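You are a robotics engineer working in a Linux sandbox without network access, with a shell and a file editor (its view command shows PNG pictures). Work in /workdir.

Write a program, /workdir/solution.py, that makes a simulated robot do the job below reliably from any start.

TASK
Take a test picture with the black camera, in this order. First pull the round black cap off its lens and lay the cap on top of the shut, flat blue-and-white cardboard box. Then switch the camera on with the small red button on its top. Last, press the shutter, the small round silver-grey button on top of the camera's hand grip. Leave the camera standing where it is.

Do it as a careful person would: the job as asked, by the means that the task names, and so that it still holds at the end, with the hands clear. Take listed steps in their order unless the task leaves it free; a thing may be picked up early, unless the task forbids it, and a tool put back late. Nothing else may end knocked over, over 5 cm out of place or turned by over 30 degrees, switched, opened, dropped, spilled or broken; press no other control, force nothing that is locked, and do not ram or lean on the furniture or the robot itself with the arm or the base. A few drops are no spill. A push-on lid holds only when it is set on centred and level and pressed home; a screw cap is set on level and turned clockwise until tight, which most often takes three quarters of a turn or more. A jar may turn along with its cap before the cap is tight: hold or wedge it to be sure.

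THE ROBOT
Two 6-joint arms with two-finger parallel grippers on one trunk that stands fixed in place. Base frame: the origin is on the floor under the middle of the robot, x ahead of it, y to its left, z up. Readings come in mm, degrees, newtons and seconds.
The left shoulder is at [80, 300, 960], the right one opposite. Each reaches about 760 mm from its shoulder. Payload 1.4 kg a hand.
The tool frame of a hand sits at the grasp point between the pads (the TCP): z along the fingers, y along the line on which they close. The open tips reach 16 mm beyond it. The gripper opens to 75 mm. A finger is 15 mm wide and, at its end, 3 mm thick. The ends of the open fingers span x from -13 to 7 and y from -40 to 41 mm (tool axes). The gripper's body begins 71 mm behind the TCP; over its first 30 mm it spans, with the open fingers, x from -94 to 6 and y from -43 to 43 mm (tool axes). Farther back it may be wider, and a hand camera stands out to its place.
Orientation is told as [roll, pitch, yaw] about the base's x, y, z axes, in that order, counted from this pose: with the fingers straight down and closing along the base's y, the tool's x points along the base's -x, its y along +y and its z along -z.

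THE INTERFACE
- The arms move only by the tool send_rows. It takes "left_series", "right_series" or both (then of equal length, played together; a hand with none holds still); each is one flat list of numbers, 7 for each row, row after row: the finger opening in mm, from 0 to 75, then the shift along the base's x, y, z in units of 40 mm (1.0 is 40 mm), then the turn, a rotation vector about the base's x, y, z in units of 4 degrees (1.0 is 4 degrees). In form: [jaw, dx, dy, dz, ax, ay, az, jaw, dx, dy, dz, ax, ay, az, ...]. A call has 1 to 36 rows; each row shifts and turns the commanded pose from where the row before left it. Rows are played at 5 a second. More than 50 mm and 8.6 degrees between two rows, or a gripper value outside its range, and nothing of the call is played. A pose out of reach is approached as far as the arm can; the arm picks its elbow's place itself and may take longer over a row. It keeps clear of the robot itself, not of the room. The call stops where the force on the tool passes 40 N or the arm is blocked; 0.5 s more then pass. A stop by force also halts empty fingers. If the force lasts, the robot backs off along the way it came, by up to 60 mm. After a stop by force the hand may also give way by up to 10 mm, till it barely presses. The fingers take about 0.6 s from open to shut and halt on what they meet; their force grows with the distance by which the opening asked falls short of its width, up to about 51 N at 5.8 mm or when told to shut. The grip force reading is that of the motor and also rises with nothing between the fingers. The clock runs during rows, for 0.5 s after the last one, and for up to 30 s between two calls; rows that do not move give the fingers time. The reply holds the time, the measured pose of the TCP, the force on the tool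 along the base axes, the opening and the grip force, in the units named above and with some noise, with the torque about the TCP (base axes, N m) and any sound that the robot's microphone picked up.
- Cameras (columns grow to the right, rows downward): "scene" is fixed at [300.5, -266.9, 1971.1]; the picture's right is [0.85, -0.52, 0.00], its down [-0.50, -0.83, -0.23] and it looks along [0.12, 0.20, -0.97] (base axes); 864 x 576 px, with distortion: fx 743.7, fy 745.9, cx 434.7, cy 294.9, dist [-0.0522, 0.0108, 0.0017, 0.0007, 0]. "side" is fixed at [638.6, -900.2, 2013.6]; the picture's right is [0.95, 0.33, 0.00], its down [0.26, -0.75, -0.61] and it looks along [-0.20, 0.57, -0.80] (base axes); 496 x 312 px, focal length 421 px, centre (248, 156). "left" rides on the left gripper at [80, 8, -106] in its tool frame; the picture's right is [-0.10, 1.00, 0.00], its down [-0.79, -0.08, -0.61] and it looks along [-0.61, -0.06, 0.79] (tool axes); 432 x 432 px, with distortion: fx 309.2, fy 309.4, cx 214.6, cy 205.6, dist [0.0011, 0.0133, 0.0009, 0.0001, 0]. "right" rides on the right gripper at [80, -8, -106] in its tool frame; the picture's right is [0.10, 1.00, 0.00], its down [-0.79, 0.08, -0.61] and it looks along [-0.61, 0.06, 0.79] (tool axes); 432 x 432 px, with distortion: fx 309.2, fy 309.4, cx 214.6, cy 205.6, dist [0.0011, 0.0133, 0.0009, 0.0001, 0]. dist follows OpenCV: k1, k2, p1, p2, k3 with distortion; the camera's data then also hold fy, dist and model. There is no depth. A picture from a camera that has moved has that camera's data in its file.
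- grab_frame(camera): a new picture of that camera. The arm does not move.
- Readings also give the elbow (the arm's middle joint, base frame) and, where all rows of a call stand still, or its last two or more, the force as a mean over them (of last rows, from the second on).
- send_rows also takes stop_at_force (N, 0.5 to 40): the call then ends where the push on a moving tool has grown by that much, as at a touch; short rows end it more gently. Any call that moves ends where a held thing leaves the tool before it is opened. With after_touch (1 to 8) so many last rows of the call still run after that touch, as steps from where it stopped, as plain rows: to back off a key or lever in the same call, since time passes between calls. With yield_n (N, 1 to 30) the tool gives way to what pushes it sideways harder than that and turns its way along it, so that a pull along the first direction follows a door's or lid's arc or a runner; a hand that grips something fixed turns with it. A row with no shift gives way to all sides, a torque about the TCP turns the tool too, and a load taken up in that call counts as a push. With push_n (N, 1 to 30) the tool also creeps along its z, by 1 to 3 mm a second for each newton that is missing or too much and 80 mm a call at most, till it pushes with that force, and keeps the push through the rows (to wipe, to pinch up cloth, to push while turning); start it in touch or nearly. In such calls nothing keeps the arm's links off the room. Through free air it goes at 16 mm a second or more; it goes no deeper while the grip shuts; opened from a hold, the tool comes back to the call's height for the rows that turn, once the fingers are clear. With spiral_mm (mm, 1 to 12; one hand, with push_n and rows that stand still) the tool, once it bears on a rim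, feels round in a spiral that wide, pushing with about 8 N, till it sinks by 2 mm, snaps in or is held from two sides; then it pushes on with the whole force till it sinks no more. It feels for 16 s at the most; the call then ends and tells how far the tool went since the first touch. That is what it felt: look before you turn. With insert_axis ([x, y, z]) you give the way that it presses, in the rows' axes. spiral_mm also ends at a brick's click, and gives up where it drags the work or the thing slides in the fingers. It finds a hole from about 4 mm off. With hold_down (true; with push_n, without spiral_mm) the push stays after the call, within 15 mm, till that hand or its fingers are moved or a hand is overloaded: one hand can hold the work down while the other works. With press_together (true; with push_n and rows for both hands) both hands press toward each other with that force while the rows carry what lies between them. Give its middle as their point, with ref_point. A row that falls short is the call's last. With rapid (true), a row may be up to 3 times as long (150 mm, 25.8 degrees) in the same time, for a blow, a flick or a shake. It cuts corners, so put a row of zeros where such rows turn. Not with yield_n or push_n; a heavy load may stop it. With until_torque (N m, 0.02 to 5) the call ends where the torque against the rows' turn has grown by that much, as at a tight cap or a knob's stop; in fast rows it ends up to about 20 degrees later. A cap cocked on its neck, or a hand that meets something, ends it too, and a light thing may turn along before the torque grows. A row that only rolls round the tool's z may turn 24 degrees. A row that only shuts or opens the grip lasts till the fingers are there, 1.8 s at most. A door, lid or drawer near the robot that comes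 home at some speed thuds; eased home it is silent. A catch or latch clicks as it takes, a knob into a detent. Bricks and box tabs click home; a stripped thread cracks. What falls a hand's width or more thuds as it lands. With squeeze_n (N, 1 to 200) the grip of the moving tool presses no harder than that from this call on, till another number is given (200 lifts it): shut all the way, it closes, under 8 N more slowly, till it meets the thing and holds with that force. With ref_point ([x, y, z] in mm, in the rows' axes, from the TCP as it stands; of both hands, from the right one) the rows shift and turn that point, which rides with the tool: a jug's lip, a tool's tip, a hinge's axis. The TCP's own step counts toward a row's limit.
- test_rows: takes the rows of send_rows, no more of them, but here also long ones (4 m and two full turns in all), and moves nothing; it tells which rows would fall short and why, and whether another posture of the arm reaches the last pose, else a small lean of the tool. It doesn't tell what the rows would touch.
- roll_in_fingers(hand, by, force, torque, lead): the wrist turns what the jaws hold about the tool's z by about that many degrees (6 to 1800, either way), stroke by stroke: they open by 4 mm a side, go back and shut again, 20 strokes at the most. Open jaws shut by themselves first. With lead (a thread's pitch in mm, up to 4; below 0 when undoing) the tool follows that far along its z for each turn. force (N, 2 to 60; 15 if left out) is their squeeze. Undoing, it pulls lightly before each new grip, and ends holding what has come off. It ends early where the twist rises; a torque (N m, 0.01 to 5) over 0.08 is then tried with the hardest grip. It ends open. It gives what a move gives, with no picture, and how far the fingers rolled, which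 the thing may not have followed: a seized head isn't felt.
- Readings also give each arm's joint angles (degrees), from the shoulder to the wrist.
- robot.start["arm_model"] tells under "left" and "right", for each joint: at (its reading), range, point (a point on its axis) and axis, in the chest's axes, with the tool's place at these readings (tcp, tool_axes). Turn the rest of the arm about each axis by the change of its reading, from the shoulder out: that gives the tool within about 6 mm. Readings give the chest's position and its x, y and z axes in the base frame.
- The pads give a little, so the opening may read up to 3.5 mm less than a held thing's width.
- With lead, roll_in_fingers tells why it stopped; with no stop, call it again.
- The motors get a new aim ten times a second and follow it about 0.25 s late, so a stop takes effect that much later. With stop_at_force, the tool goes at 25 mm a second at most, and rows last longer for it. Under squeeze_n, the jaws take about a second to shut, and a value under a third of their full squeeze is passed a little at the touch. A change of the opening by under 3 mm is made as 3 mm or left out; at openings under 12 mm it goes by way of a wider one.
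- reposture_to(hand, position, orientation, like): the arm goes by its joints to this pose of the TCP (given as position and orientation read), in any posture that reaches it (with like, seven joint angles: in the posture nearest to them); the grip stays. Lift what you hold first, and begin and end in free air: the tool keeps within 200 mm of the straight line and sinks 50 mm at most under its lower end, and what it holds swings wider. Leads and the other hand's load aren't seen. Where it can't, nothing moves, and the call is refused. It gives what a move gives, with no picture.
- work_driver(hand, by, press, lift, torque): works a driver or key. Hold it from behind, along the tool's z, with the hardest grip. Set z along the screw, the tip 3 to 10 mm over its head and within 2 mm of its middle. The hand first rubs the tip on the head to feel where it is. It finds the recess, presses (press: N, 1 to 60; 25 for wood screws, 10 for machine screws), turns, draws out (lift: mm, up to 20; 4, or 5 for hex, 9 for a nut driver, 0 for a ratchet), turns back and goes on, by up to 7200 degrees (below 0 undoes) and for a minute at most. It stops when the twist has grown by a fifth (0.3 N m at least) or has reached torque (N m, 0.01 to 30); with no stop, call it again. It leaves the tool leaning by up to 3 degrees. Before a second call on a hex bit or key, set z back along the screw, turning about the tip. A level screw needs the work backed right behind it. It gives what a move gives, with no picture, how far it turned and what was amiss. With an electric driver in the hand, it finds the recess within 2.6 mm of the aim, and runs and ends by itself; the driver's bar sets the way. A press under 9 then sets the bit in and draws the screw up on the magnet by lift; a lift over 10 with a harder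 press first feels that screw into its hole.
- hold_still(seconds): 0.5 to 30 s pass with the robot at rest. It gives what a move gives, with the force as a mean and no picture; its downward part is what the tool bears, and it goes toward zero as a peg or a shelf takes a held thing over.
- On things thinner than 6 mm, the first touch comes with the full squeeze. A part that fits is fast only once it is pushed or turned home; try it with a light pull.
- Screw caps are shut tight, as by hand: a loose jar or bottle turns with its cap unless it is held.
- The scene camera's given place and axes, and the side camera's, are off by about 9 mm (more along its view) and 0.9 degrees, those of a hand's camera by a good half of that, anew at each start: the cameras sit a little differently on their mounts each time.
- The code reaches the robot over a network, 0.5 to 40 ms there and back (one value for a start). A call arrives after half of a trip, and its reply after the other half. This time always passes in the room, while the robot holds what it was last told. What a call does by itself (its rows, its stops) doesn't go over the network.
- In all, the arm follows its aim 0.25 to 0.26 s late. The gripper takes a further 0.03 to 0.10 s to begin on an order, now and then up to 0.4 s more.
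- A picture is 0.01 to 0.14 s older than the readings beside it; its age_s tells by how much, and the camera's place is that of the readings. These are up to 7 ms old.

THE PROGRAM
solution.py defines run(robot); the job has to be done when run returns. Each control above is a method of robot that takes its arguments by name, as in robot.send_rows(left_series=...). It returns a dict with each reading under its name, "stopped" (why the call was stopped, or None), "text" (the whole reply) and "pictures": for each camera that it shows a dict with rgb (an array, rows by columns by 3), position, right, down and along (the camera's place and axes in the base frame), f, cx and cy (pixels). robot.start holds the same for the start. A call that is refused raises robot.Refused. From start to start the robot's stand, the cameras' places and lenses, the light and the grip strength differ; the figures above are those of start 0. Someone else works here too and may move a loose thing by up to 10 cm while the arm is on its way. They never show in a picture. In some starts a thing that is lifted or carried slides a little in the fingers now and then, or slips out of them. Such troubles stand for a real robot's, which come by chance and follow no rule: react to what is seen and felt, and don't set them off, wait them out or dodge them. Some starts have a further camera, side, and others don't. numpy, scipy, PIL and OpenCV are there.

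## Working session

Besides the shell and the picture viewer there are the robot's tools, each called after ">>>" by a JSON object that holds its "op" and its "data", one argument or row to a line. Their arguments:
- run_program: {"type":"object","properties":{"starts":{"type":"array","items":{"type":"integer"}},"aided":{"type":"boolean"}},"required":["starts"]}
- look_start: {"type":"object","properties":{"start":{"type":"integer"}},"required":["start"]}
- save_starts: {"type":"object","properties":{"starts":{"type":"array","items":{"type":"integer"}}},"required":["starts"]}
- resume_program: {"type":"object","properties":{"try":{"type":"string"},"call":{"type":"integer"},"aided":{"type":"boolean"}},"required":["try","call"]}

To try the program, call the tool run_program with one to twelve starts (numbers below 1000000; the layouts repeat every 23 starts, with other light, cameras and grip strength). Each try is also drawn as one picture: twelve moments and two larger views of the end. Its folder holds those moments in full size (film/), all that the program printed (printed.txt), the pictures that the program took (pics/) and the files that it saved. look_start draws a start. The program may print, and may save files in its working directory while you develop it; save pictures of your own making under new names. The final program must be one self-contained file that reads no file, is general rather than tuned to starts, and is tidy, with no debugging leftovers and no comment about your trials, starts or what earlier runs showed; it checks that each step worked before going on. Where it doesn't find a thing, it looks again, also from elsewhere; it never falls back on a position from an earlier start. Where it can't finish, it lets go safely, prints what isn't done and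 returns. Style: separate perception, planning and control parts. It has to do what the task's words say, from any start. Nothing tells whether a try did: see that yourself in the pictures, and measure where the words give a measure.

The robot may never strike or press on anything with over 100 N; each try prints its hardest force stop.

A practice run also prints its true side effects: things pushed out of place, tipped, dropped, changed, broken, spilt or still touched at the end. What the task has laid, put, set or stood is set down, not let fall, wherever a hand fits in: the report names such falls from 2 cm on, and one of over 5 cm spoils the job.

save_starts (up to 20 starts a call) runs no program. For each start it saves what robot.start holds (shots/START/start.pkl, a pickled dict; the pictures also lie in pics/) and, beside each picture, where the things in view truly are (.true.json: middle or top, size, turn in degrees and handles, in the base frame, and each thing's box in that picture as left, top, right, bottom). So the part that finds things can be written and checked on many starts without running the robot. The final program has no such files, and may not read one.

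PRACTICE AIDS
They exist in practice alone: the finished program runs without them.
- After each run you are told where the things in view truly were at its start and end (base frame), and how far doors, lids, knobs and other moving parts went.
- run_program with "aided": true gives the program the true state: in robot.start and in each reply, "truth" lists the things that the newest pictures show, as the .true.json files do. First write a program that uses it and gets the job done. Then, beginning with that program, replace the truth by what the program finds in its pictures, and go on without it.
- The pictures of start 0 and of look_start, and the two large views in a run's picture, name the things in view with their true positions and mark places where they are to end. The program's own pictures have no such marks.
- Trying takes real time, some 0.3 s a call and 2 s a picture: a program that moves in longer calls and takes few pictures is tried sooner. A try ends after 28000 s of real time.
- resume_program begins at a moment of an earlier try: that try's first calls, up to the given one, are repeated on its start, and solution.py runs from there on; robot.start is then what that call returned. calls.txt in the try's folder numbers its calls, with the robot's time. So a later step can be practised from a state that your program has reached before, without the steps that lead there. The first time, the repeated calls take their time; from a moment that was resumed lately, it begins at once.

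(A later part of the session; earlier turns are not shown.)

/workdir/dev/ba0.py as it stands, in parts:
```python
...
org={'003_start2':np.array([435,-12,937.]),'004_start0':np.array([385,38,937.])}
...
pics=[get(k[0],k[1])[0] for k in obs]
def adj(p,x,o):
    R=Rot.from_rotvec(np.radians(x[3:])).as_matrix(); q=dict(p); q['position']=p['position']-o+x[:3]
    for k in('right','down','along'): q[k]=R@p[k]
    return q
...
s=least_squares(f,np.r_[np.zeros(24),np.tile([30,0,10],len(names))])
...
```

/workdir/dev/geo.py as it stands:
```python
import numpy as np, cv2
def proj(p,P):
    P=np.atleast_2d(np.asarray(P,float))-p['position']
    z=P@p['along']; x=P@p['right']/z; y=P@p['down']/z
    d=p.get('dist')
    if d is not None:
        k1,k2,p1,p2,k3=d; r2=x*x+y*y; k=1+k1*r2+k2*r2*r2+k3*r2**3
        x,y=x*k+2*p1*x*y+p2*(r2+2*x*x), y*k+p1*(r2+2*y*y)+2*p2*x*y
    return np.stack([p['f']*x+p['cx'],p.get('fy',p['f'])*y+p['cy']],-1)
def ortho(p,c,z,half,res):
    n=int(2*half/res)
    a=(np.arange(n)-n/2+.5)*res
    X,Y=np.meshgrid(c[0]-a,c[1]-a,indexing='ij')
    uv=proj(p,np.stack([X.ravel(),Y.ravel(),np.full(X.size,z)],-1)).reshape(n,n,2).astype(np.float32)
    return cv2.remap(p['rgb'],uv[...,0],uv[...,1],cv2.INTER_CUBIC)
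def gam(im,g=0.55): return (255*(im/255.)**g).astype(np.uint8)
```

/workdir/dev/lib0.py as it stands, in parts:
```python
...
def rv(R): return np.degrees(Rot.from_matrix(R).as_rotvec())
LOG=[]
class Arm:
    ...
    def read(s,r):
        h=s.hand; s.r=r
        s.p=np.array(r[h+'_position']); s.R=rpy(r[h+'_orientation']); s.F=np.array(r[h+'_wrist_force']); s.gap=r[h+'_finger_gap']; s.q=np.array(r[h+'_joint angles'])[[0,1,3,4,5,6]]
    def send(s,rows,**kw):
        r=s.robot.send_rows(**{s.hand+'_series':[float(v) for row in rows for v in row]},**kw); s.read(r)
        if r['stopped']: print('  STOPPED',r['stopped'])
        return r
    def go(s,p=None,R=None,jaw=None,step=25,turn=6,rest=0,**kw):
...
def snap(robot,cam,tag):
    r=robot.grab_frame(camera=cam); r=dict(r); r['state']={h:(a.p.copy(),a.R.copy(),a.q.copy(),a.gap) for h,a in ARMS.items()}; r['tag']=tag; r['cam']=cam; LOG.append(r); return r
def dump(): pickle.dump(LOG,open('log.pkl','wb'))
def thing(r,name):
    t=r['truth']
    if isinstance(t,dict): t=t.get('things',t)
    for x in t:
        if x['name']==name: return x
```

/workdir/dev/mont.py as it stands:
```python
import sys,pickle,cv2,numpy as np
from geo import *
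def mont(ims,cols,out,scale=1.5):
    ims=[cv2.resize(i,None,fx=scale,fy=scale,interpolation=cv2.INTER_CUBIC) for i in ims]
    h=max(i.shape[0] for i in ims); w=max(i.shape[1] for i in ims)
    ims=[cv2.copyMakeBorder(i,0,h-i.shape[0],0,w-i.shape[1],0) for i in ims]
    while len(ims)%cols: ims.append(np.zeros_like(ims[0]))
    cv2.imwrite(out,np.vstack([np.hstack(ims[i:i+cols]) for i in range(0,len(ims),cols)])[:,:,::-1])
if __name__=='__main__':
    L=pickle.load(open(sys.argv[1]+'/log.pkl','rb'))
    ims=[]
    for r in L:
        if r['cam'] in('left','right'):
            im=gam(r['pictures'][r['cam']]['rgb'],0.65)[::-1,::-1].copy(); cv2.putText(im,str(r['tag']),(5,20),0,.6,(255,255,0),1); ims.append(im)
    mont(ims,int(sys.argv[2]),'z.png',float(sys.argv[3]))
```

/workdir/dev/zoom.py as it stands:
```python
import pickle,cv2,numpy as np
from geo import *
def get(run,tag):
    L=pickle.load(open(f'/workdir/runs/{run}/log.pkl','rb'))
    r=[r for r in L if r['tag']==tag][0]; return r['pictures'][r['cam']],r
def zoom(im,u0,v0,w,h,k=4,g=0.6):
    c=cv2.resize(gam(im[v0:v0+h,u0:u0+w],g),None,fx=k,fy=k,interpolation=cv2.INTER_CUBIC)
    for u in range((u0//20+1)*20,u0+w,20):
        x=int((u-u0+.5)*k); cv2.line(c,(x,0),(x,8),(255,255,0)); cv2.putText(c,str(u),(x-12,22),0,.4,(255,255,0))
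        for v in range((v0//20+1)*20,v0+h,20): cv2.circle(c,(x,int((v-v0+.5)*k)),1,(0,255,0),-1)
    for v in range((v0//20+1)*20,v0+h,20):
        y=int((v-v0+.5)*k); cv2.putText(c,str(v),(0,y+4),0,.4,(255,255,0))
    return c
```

```bash
cd /workdir/dev; cat >> ba0.py <<'E'
q=adj(pics[1],s.x[6:12],org['003_start2'])
def rect(q,c,w,h,k=20,top=False):
    a=(np.arange(int(w*k))+.5)/k-w/2; b=(np.arange(int(h*k))+.5)/k-h/2
    A,B=np.meshgrid(a,b); P=np.stack([0*A,-A,-B],-1)+c
    uv=proj(q,P.reshape(-1,3)).reshape(*A.shape,2).astype(np.float32)
    return cv2.remap(q['rgb'],uv[...,0],uv[...,1],cv2.INTER_CUBIC)
q3=adj(pics[2],s.x[12:18],org['004_start0'])
from mont import mont
ims=[rect(q,[-4.5,0,0],64,64,14),rect(q3,[40,-.2,46],40,24,22),rect(q,[53,-47,-3],30,56,16)]
ims=[cv2.normalize(gam(i,.8),None,0,255,cv2.NORM_MINMAX) for i in ims]
cv2.imwrite('z.png',np.hstack([cv2.copyMakeBorder(i,0,896-i.shape[0],0,0,0) for i in ims])[:,:,::-1])
E
python3 ba0.py >/dev/null; fc-list | head; python3 -c "
import PIL; print(PIL.__version__)"; find / -name "*.ttf" 2>/dev/null | head
```

```text
12.3.0
```

View /workdir/dev/z.png

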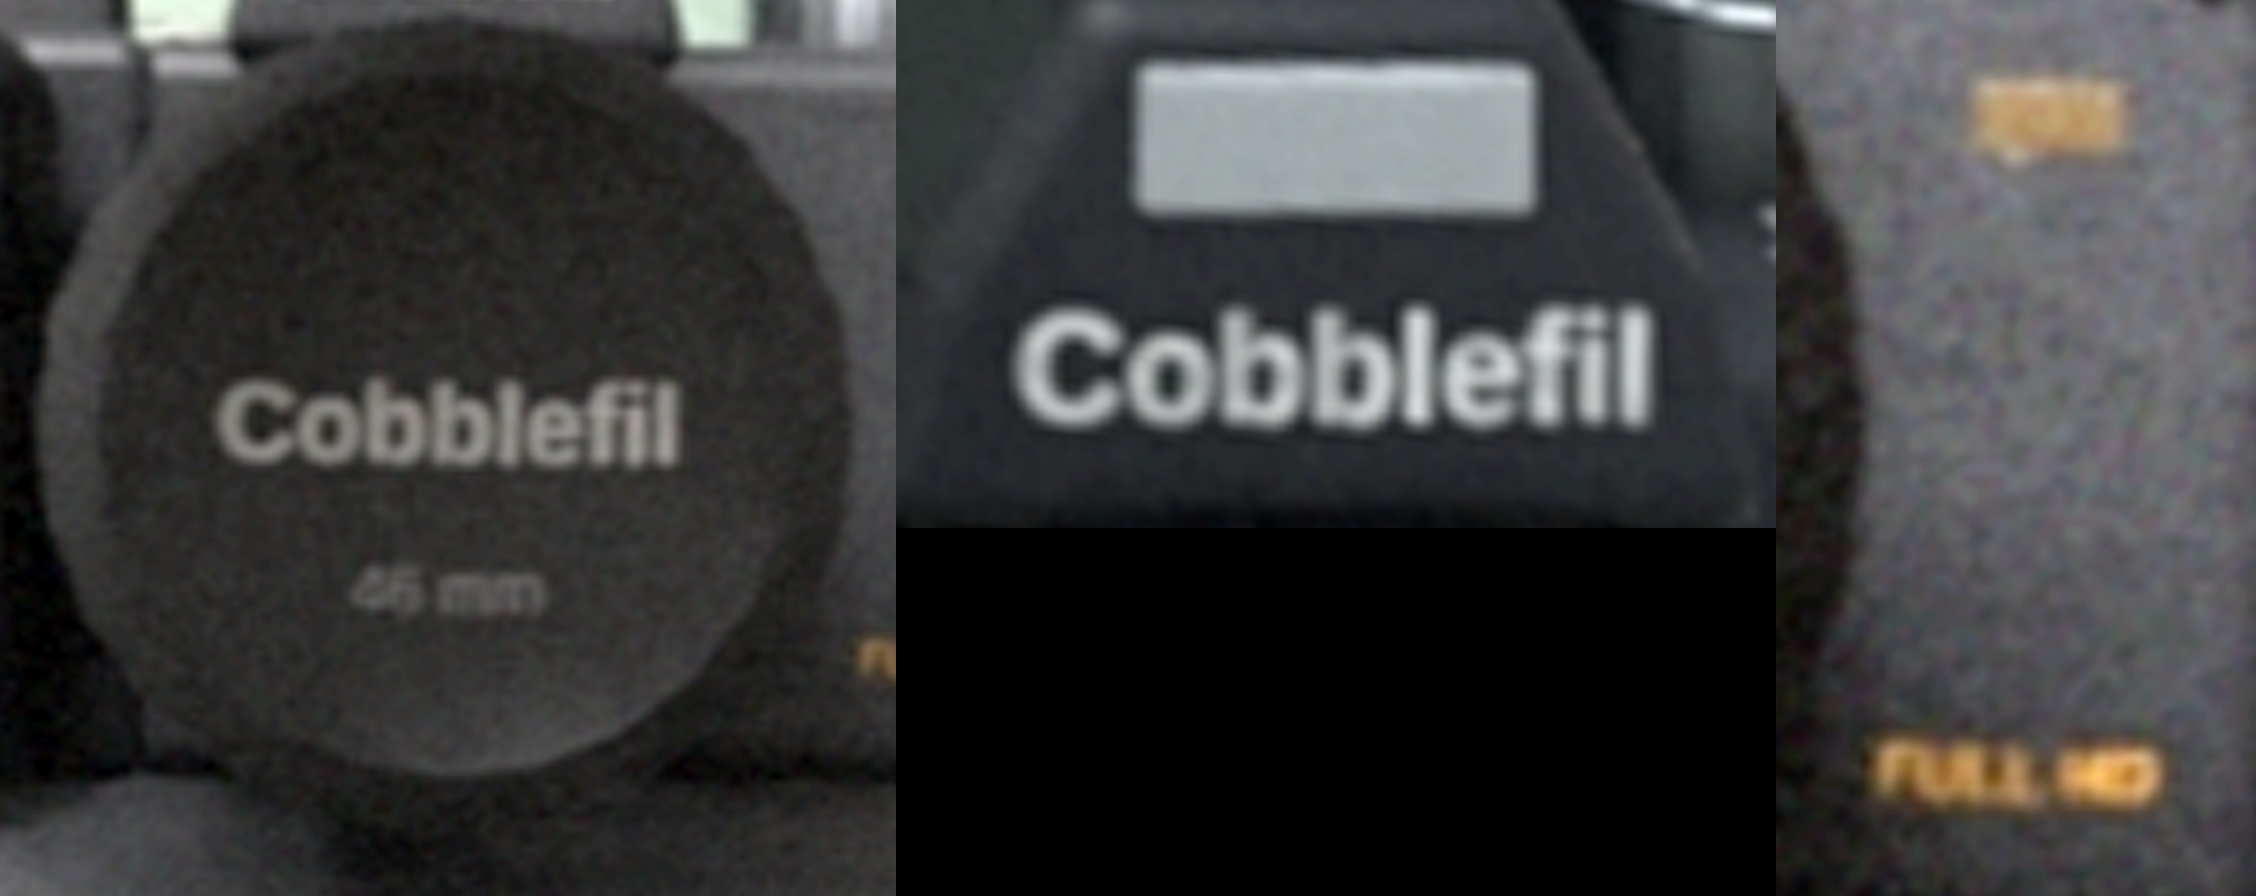

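```bash
cd /workdir/dev; cat > p_geom.py <<'E'
import cv2
import numpy as np
from scipy.optimize import least_squares
from scipy.spatial.transform import Rotation

# =============================================================================
# Geometry (mm and degrees, base frame unless said otherwise)
# =============================================================================

EX, EY, EZ = np.eye(3)
FINGERS_DOWN = np.diag([-1.0, 1.0, -1.0])


def turn(vector):
    """Rotation matrix of a rotation vector."""
    return Rotation.from_rotvec(np.radians(vector)).as_matrix()


def turn_vector(matrix):
    return np.degrees(Rotation.from_matrix(matrix).as_rotvec())


def unit(vector):
    return np.asarray(vector, float) / np.linalg.norm(vector)


def tool_axes(heading, lean):
    """Fingers leaning from straight down toward the heading, closing on a level line."""
    return turn(heading * EZ) @ turn(-lean * EY) @ FINGERS_DOWN


class Pose:
    """A rigid placement: the place p and the axes R (columns) of a frame."""

    def __init__(self, p=(0, 0, 0), R=np.eye(3)):
        self.p, self.R = np.array(p, float), np.array(R, float)

    def __call__(self, points):
        return np.asarray(points, float) @ self.R.T + self.p

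    def __matmul__(self, other):
        return Pose(self(other.p), self.R @ other.R)

    def inverse(self):
        return Pose(-self.R.T @ self.p, self.R.T)

    def moved(self, shift=(0, 0, 0), rotation=(0, 0, 0)):
        """Shifted and turned about its own origin, along the outer frame's axes."""
        return Pose(self.p + shift, turn(rotation) @ self.R)

    def offset_to(self, other):
        """The shift and the rotation vector that lead to the other pose."""
        return other.p - self.p, turn_vector(other.R @ self.R.T)

    @property
    def heading(self):
        return np.degrees(np.arctan2(self.R[1, 0], self.R[0, 0]))


E
cat > p_marks.py <<'E'
class View:
    """One picture with its camera model."""

    def __init__(self, picture, mount_fix=Pose()):
        axes = np.column_stack([picture[k] for k in ("right", "down", "along")])
        self.pose = Pose(picture["position"], Rotation.from_matrix(axes).as_matrix()) @ mount_fix
        self.focal = np.array([picture["f"], picture.get("fy", picture["f"])], float)
        self.centre = np.array([picture["cx"], picture["cy"]], float)
        self.dist = np.array(picture.get("dist", np.zeros(5)), float)
        self.rgb = np.asarray(picture["rgb"], np.float32)
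        self.size = np.array(self.rgb.shape[1::-1])
        self.grey = self.rgb.mean(axis=2)
        self.warm = self.rgb[..., 0] - self.rgb[..., 2]

    def project(self, points):
        local = self.pose.inverse()(points)
        depth = np.maximum(local[..., 2], 1.0)
        x, y = np.clip(local[..., 0] / depth, -2, 2), np.clip(local[..., 1] / depth, -2, 2)
        k1, k2, p1, p2, k3 = self.dist
        r2 = x * x + y * y
        radial = 1 + r2 * (k1 + r2 * (k2 + r2 * k3))
        bent = np.stack([x * radial + 2 * p1 * x * y + p2 * (r2 + 2 * x * x),
                         y * radial + p1 * (r2 + 2 * y * y) + 2 * p2 * x * y], axis=-1)
        return bent * self.focal + self.centre

    def on_level(self, pixel, height):
        """The point at that height which the pixel looks at."""
        matrix = np.array([[self.focal[0], 0, self.centre[0]], [0, self.focal[1], self.centre[1]], [0, 0, 1]])
        x, y = cv2.undistortPoints(np.array(pixel, float).reshape(1, 1, 2), matrix, self.dist).ravel()
        ray = self.pose.R @ [x, y, 1.0]
        return self.pose.p + ray * (height - self.pose.p[2]) / ray[2]

    def holds(self, pixels, margin=0):
        return np.all((pixels >= margin) & (pixels <= self.size - 1 - margin), axis=-1)


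def sample(image, pixels):
    """Bilinear values of an image at a 2-D array of pixel positions."""
    pixels = pixels.astype(np.float32)
    return cv2.remap(image, pixels[..., 0], pixels[..., 1], cv2.INTER_LINEAR, borderMode=cv2.BORDER_REPLICATE)


def blurred(image, sigma):
    return cv2.GaussianBlur(image, (0, 0), sigma)


def correlation(image, pattern, weight, grain):
    """Weighted normalised correlation of a pattern at each place where it fits into the image."""
    weight = (weight / weight.sum()).astype(np.float32)
    pattern = pattern - (pattern * weight).sum()
    pattern = (pattern * weight / np.sqrt((pattern ** 2 * weight).sum() + 1e-9)).astype(np.float32)
    image = (image - image.mean()).astype(np.float32)
    mean = cv2.matchTemplate(image, weight, cv2.TM_CCORR)
    variance = np.maximum(cv2.matchTemplate(image * image, weight, cv2.TM_CCORR) - mean ** 2, 0)
    return cv2.matchTemplate(image, pattern, cv2.TM_CCORR) / np.sqrt(variance + grain ** 2)


def peak(scores):
    """The best score of a square map and its place from the map's middle, to a fraction of a cell."""
    row, col = np.unravel_index(np.argmax(scores), scores.shape)
    place = np.array([col, row], float) - len(scores) // 2
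    if 0 < row < len(scores) - 1 and 0 < col < len(scores) - 1:
        for axis, (a, b, c) in enumerate((scores[row, col - 1:col + 2], scores[row - 1:row + 2, col])):
            place[axis] += 0.5 * (a - c) / min(a - 2 * b + c, -1e-9)
        return scores[row, col], place
    return 0.0, place


def brand_drawing():
    """The maker's name, light on dark, as printed on the cap and on the camera's prism."""
    image = np.zeros((120, 640), np.uint8)
    for x, y, rx, ry, start, end in [(56, 62, 44, 46, 40, 320), (157, 76, 31, 32, 0, 360), (251, 76, 29, 32, 0, 360),
                                     (343, 76, 29, 32, 0, 360), (470, 76, 30, 32, 40, 360)]:
        cv2.ellipse(image, (x, y), (rx, ry), 0, start, end, 1, 23)
    for x in (222, 313, 405, 538, 583, 626):
        image[:, x - 12:x + 12] = 1
    image[66:82, 440:505] = image[32:50, 514:566] = image[:18, 538:566] = 1
    image[20:32, 570:596] = 0
    return image.astype(np.float32)


class Mark:
    """A flat light or warm-coloured figure on a dark thing, given in that thing's frame."""

    RESOLUTION = 8

    def __init__(self, name, centre, facing, size, figure=None, border=2.0, tint="grey", spread=1.0):
        self.name, self.centre, self.tint, self.spread = name, np.array(centre, float), tint, spread
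        self.facing = np.array(facing, float)
        across, down = -EY, np.cross(-EY, self.facing)
        width, height = (np.array(size) * self.RESOLUTION).round().astype(int)
        figure = np.ones((2, 2), np.float32) if figure is None else figure
        figure = cv2.resize(figure, (width, height), interpolation=cv2.INTER_AREA)
        pad = round(border * self.RESOLUTION)
        self.figure = np.pad(figure, pad)
        self.weight = (cv2.distanceTransform((self.figure < 0.5).astype(np.uint8), cv2.DIST_L2, 5) <= pad).astype(np.float32)
        half = np.array(self.figure.shape[::-1]) / 2 / self.RESOLUTION
        self.corners = np.array([self.centre + a * half[0] * across + b * half[1] * down
                                 for a, b in ((-1, -1), (1, -1), (1, 1), (-1, 1))])

    def in_sight(self, view, pose):
        facing = unit(view.pose.p - pose(self.centre)) @ (pose.R @ self.facing)
        return facing > 0.12 and view.holds(view.project(pose(self.corners))).all()

    def scores(self, view, pose, reach, softness):
        """How well the picture shows the mark at each shift of up to reach pixels from its expected place."""
        corners = view.project(pose(self.corners))
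        low = np.floor(corners.min(axis=0)).astype(int) - 2
        size = np.ceil(corners.max(axis=0)).astype(int) + 3 - low
        rows, cols = self.figure.shape
        source = np.float32([[0, 0], [cols, 0], [cols, rows], [0, rows]]) - 0.5
        warp = cv2.getPerspectiveTransform(source, np.float32((corners - low + 0.5) * 4 - 0.5))
        pattern, weight = (cv2.resize(cv2.warpPerspective(image, warp, tuple(size * 4)), tuple(size),
                                      interpolation=cv2.INTER_AREA) for image in (self.figure, self.weight))
        grid = np.stack(np.meshgrid(*(np.arange(a - reach, a + n + reach) for a, n in zip(low, size))), axis=-1)
        image = blurred(sample(getattr(view, self.tint), grid), softness)
        return correlation(image, blurred(pattern, np.hypot(softness, 0.7)), weight, 2.0)


def brand_marks(name, centre, size):
    """The maker's name as two marks, its first and its second half."""
    marks = []
    for part, first, last in (("left", 0, 297), ("right", 297, 640)):
        middle = np.array(centre) - EY * size[0] * ((first + last) / 1280 - 0.5)
        mark = Mark(f"{name} {part}", middle, -EX, (size[0] * (last - first) / 640, size[1]),
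                    brand_drawing()[:, first:last], spread=0.6)
        pad = 2 * Mark.RESOLUTION
        mark.weight[:, slice(-pad, None) if first == 0 else slice(pad)] = 0
        marks.append(mark)
    return marks


DISC = cv2.circle(np.zeros((201, 201), np.float32), (100, 100), 100, 1, -1)

POWER_BUTTON = np.array([62.0, 54.0, 39.0])
SHUTTER_BUTTON = np.array([39.0, 54.0, 39.0])
MODE_DIAL = np.array([77.0, -42.0, 46.0])
CAP_MARKS = brand_marks("cap", (-4.5, 0, 1.8), (32.8, 6.2)) + [Mark("size", (-4.5, 0, -10.3), -EX, (13.9, 3.0))]
BODY_MARKS = brand_marks("prism", (40, -0.2, 41.3), (29.0, 5.5)) + [
    Mark("flash", (40, -0.2, 51.7), -EX, (18.0, 6.8), spread=0.6),
    Mark("label", (53, -47.2, -23.3), -EX, (18.0, 3.3), tint="warm"),
    Mark("lamp", (53, -48.6, 17.4), -EX, (9.0, 4.0), tint="warm"),
    Mark("power", POWER_BUTTON - 1.3 * EZ, EZ, (11.0, 11.0), DISC, border=4, tint="warm"),
    Mark("shutter", SHUTTER_BUTTON, EZ, (11.5, 11.5), DISC, border=3),
    Mark("dial", MODE_DIAL, EZ, (23.0, 23.0), DISC, border=3, spread=2.0)]


def solve_pose(view, guess, found, leeway):
    """The pose near the guess that puts the found marks at their pixels, and each mark's miss."""
    points = np.array([mark.centre for mark, _, _ in found])
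    pixels = np.array([pixel for _, pixel, _ in found])
    spread = np.array([0.4 * mark.spread / score ** 2 for mark, _, score in found])[:, None]

    def misses(x):
        return view.project(guess.moved(x[:3], x[3:])(points)) - pixels

    def cost(x):
        scaled = misses(x) / spread
        return np.r_[(scaled / (1 + (scaled ** 2).sum(axis=1, keepdims=True) / 4) ** 0.3).ravel(), x / leeway]

    x = least_squares(cost, np.zeros(6)).x
    return guess.moved(x[:3], x[3:]), np.linalg.norm(misses(x), axis=1)


def fit_marks(view, guess, marks, reach, leeway=(30, 30, 30, 6, 6, 10)):
    """Pose of a marked thing that is within reach pixels of the guess, and the marks that bear it out."""
    best, pose = -np.inf, guess
    sight = guess.p - view.pose.p
    for roll, scale in [(r, s) for r in (-5, 0, 5) for s in (0.88, 1.0, 1.13)]:
        trial = guess.moved(sight * (scale - 1), unit(sight) * roll)
        maps = [mark.scores(view, trial, reach, 1.2) for mark in marks if mark.in_sight(view, trial)]
        if maps:
            score, shift = peak(sum(blurred(cv2.dilate(np.maximum(m, 0) ** 3, np.ones((5, 5))), 1.5) for m in maps))
            if score > best:
                swing = np.degrees(np.array([-shift[1], shift[0], 0]) / view.focal[0])
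                best, pose = score, Pose(view.pose.p + turn(view.pose.R @ swing) @ (trial.p - view.pose.p), trial.R)
    found = []
    for near, softness in ((12, 1.0), (6, 0.8), (3, 0.6), (3, 0.6)):
        found = []
        for mark in marks:
            if mark.in_sight(view, pose):
                score, shift = peak(mark.scores(view, pose, near, softness))
                if score > 0.62:
                    found.append((mark, view.project(pose(mark.centre)) + shift, score))
        if len(found) < 2:
            return guess, []
        pose, miss = solve_pose(view, Pose(pose.p, guess.R), found, np.array(leeway, float))
    return pose, [item for item, m in zip(found, miss) if m < 2.0]


E
cat > t_marks.py <<'E'
import sys,pickle,time
exec(open('p_geom.py').read()); exec(open('p_marks.py').read())
from mont import mont; from geo import gam
np.set_printoptions(precision=1,suppress=True,linewidth=200)
org={'003_start2':np.array([435,-12,937.]),'004_start0':np.array([385,38,937.])}
ims=[]
for run,o in org.items():
    for r in pickle.load(open(f'../runs/{run}/log.pkl','rb')):
        if r['cam']=='scene' or r['tag'] in('f1','f3'): continue
        v=View(r['pictures'][r['cam']]); t=time.time()
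        pose,found=fit_marks(v,Pose(o),CAP_MARKS+BODY_MARKS,60)
        print(run,r['tag'],pose.p-o,turn_vector(pose.R),round(time.time()-t,1),' '.join(f'{m.name}:{s:.2f}/{np.linalg.norm(v.project(pose(m.centre))-px):.1f}' for m,px,s in found))
        im=gam(v.rgb,.6).copy()
        for m in CAP_MARKS+BODY_MARKS: cv2.polylines(im,[(v.project(pose(m.corners))*16).astype(np.int32)],True,(0,255,0) if m in [f[0] for f in found] else (255,0,0),1,cv2.LINE_AA,4)
        ims.append(im[::-1,::-1].copy())
mont(ims,6,'z.png',.75)
E
python3 t_marks.py
```

```text
003_start2 a [-10.8 -26.4 -19.6] [-6.2  3.9  1.3] 0.2 prism left:0.96/0.0 prism right:0.95/0.6 flash:0.98/0.2 lamp:0.98/0.2 power:0.95/0.3 shutter:0.84/1.5 dial:0.85/1.2
003_start2 b [  1.7 -12.4  -2. ] [-3.5  1.2  2.1] 0.2 cap left:0.97/0.0 cap right:0.97/0.1 size:0.91/0.5 prism left:0.96/0.1 prism right:0.95/0.2 flash:0.98/0.2 label:0.88/0.8 lamp:0.82/0.5 power:0.91/0.9 shutter:0.78/2.0 dial:0.88/0.8
003_start2 c [10.9 -2.8  9.7] [-2.5 -0.9  1.3] 0.2 cap left:0.95/0.1 cap right:0.96/0.1 size:0.89/0.7 prism left:0.95/0.1 prism right:0.96/0.2 flash:0.97/0.3 label:0.82/0.1 lamp:0.87/0.7 power:0.90/1.9
003_start2 d [  5.1 -10.9  -6.8] [-4.7  0.7  0.4] 0.2 cap left:0.96/0.2 cap right:0.96/0.2 size:0.84/1.0 prism left:0.95/0.3 prism right:0.96/0.3 flash:0.95/0.3 label:0.87/0.1 lamp:0.85/0.7
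003_start2 e [  6.4 -10.2  -8.2] [-5.1  0.7 -0.6] 0.2 cap left:0.96/0.2 cap right:0.95/0.2 size:0.90/0.4 prism left:0.96/0.1 prism right:0.96/0.2 flash:0.94/0.1 label:0.90/0.1 lamp:0.96/0.6
003_start2 f [  9.4  -9.7 -10.6] [-4.8  1.1 -1.8] 0.2 cap left:0.96/0.4 cap right:0.95/0.2 size:0.89/0.3 flash:0.84/0.2 label:0.92/0.2 lamp:0.94/0.7
003_start2 g [  9.7  -6.  -13.7] [-3.5  0.6 -2.1] 0.2 cap left:0.97/0.1 cap right:0.95/0.1 size:0.80/1.2 lamp:0.98/0.0
004_start0 a [ 6.5 -4.  -2.3] [-0.5  2.3  1.8] 0.2 cap left:0.96/0.2 cap right:0.97/0.1 size:0.93/0.1 prism left:0.95/0.1 prism right:0.96/0.2 flash:0.97/0.1 label:0.88/0.2 lamp:0.90/0.6 power:0.92/0.8 shutter:0.81/1.2 dial:0.84/0.4
004_start0 r0 [ 9.1 -4.7 -3.3] [-0.1  2.2  1.5] 0.2 cap left:0.97/0.1 cap right:0.98/0.1 size:0.92/0.1 prism left:0.94/0.1 prism right:0.94/0.1 flash:0.92/0.2 label:0.79/0.5 power:0.90/1.2 shutter:0.81/0.9 dial:0.69/1.5
004_start0 r1 [ 7.6 -0.9 -3. ] [0.4 1.9 1.8] 0.2 cap left:0.96/0.2 cap right:0.93/0.0 size:0.94/0.1 prism left:0.90/0.2 prism right:0.94/0.1 flash:0.96/0.1 label:0.87/0.7 lamp:0.91/1.0 power:0.91/1.3 dial:0.89/0.9
004_start0 r2 [ 7.1  1.6 -3. ] [0.4 1.5 3.1] 0.2 cap left:0.96/0.2 cap right:0.98/0.1 size:0.95/0.1 prism left:0.96/0.1 prism right:0.97/0.3 flash:0.95/0.1 label:0.87/0.2 lamp:0.88/0.7 power:0.90/0.4 shutter:0.73/0.1
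004_start0 r3 [10.2 -5.8 -3. ] [-0.2  2.1  2.1] 0.2 cap left:0.96/0.1 cap right:0.97/0.0 size:0.81/0.0 prism left:0.94/0.0 prism right:0.95/0.1 flash:0.97/0.3 lamp:0.82/1.1 power:0.90/1.6 shutter:0.80/0.5
004_start0 r4 [11.6 -3.6 -2.6] [-1.3  1.9  1.4] 0.2 cap left:0.96/0.2 cap right:0.95/0.1 size:0.77/1.0 prism left:0.93/0.2 prism right:0.95/0.2 flash:0.93/0.3 label:0.81/0.4
004_start0 r5 [10.9 -1.1 -2.1] [-1.9  1.4  1.6] 0.2 cap left:0.95/0.2 cap right:0.95/0.2 size:0.87/0.4 prism left:0.77/0.5 prism right:0.84/0.2 flash:0.91/0.6 label:0.93/0.1 lamp:0.96/0.4
004_start0 r6 [12.7  0.7 -0. ] [-2.9  1.4  1.5] 0.2 cap left:0.95/0.3 cap right:0.95/0.2 size:0.81/0.7 flash:0.87/0.2 label:0.93/0.3 lamp:0.95/0.8
004_start0 r7 [15.5 -0.8  0.3] [-2.1  0.6  0.8] 0.2 cap left:0.95/0.3 cap right:0.96/0.2 size:0.78/1.1 label:0.82/0.6 lamp:0.97/0.2
004_start0 db [13.2  0.8  0.5] [-1.6  0.3  1.4] 0.2 cap left:0.95/0.1 cap right:0.96/0.1 size:0.78/1.3 lamp:0.96/0.0
004_start0 db [13.3  0.6  0.7] [-1.6  0.3  1.5] 0.1 cap left:0.96/0.1 cap right:0.95/0.1 size:0.76/1.4 lamp:0.97/0.0
004_start0 db [13.4  0.5  1.1] [-1.6  0.4  1.3] 0.2 cap left:0.95/0.1 cap right:0.97/0.1 size:0.79/1.1 lamp:0.97/0.0
004_start0 db [12.9  0.8  0.3] [-1.6  0.4  1.3] 0.2 cap left:0.95/0.1 cap right:0.97/0.1 size:0.79/1.1 lamp:0.97/0.0
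004_start0 f0 [-13.3  -1.2  -2.7] [-1.2  2.4 -1.9] 0.2 cap left:0.91/0.1 cap right:0.95/0.0 size:0.86/0.2 prism left:0.92/0.0 prism right:0.96/0.0 flash:0.96/0.4 lamp:0.84/0.2 power:0.96/0.7 shutter:0.82/1.5
004_start0 f2 [-13.5   0.7  -3. ] [-1.2  2.3 -2.2] 0.2 cap left:0.87/0.2 cap right:0.96/0.0 size:0.88/0.3 prism left:0.88/0.1 prism right:0.92/0.1 flash:0.96/0.3 lamp:0.83/0.3 power:0.96/0.7 shutter:0.85/1.4
004_start0 shut [ 2.5 -5.3 -4.5] [-1.1  0.7  2.7] 0.1 prism left:0.96/0.1 prism right:0.97/0.3 flash:0.96/0.1 lamp:0.97/0.2 power:0.86/0.1 dial:0.80/0.6
004_start0 l0 [-7.6  0.3 -3.8] [-1.5  2.1 -2.5] 0.2 prism left:0.95/0.1 prism right:0.97/0.2 flash:0.98/0.1 lamp:0.95/0.1 power:0.93/0.3
004_start0 l1 [-5.6  2.7 -4.4] [-1.2  1.7 -2.3] 0.2 prism left:0.97/0.1 prism right:0.96/0.2 flash:0.99/0.1 lamp:0.95/0.2 power:0.90/0.4 shutter:0.82/1.9
004_start0 l2 [-5.   2.1 -4.1] [-1.2  1.8 -2.5] 0.2 prism left:0.96/0.2 prism right:0.96/0.4 flash:0.98/0.1 lamp:0.96/0.2 power:0.88/0.4
004_start0 l3 [-3.1 -0.5 -5.4] [-0.6  0.  -1.3] 0.2 prism left:0.97/0.1 prism right:0.96/0.3 flash:0.98/0.2 power:0.86/0.3 shutter:0.80/0.6
004_start0 l4 [-7.5  3.4 -1.5] [-1.3  2.2 -2.1] 0.2 cap left:0.91/0.3 cap right:0.96/0.1 size:0.92/0.1 prism left:0.94/0.1 prism right:0.97/0.2 flash:0.98/0.2 lamp:0.92/0.2 power:0.90/1.2
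```

```bash
cd /workdir/dev; cat > e3.py <<'E'
def run(robot):
    cap=np.array(thing(robot.start,'lens cap')['centre'])
    R=Arm(robot,'right'); L=Arm(robot,'left')
    rng=np.random.default_rng(1)
    for A,sg in ((R,-1),(L,1)):
        A.go([290,300*sg,1000]); A.go([330,250*sg,1090],pose(0,30)); A.go([340,150*sg,1120],pose(0,70),rest=1)
        for g in (75,50,25,0):
            A.go(jaw=g,rest=3); snap(robot,A.hand,'g%d'%g)
        A.go([330,250*sg,1090],pose(0,30),jaw=75)
    # joint identification: cumulative command against readings
    for A,base,o in ((R,cap+[-70,0,5],(0,70)),(L,cap+[50,54,85],(-20,35))):
        if A is R: A.go(cap+[-60,0,110],pose(0,45))
        else: A.go(cap+[0,100,140],pose(-20,35))
        A.go(base,pose(*o),rest=1)
        cp=np.zeros(3); cR=np.eye(3)
        for k in range(24):
            s=[1,.3][k%2]
            np_=rng.uniform(-12,12,3)*s+cp*(1-s); nR=Rot.from_rotvec(np.radians(rng.uniform(-3,3,3)*s+rv(cR)*(1-s))).as_matrix()
            r=A.send([[75,*((np_-cp)/40),*(rv(nR@cR.T)/4)]]+[[75,0,0,0,0,0,0]]*2); cp,cR=np_,nR
            x=snap(robot,A.hand,'id'); x['cmd']=(cp,cR); x['F']=np.r_[r[A.hand+'_wrist_force'],r[A.hand+'_ft_torque']]
        if A is R: A.go(cap+[-70,0,110],pose(0,45)); A.go([330,-250,1090],pose(0,30))
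    snap(robot,'scene','end')
    LOG[0]['start']=robot.start
    dump()
E
cat lib0.py e3.py > ../solution.py
```

```text
(no output)
```

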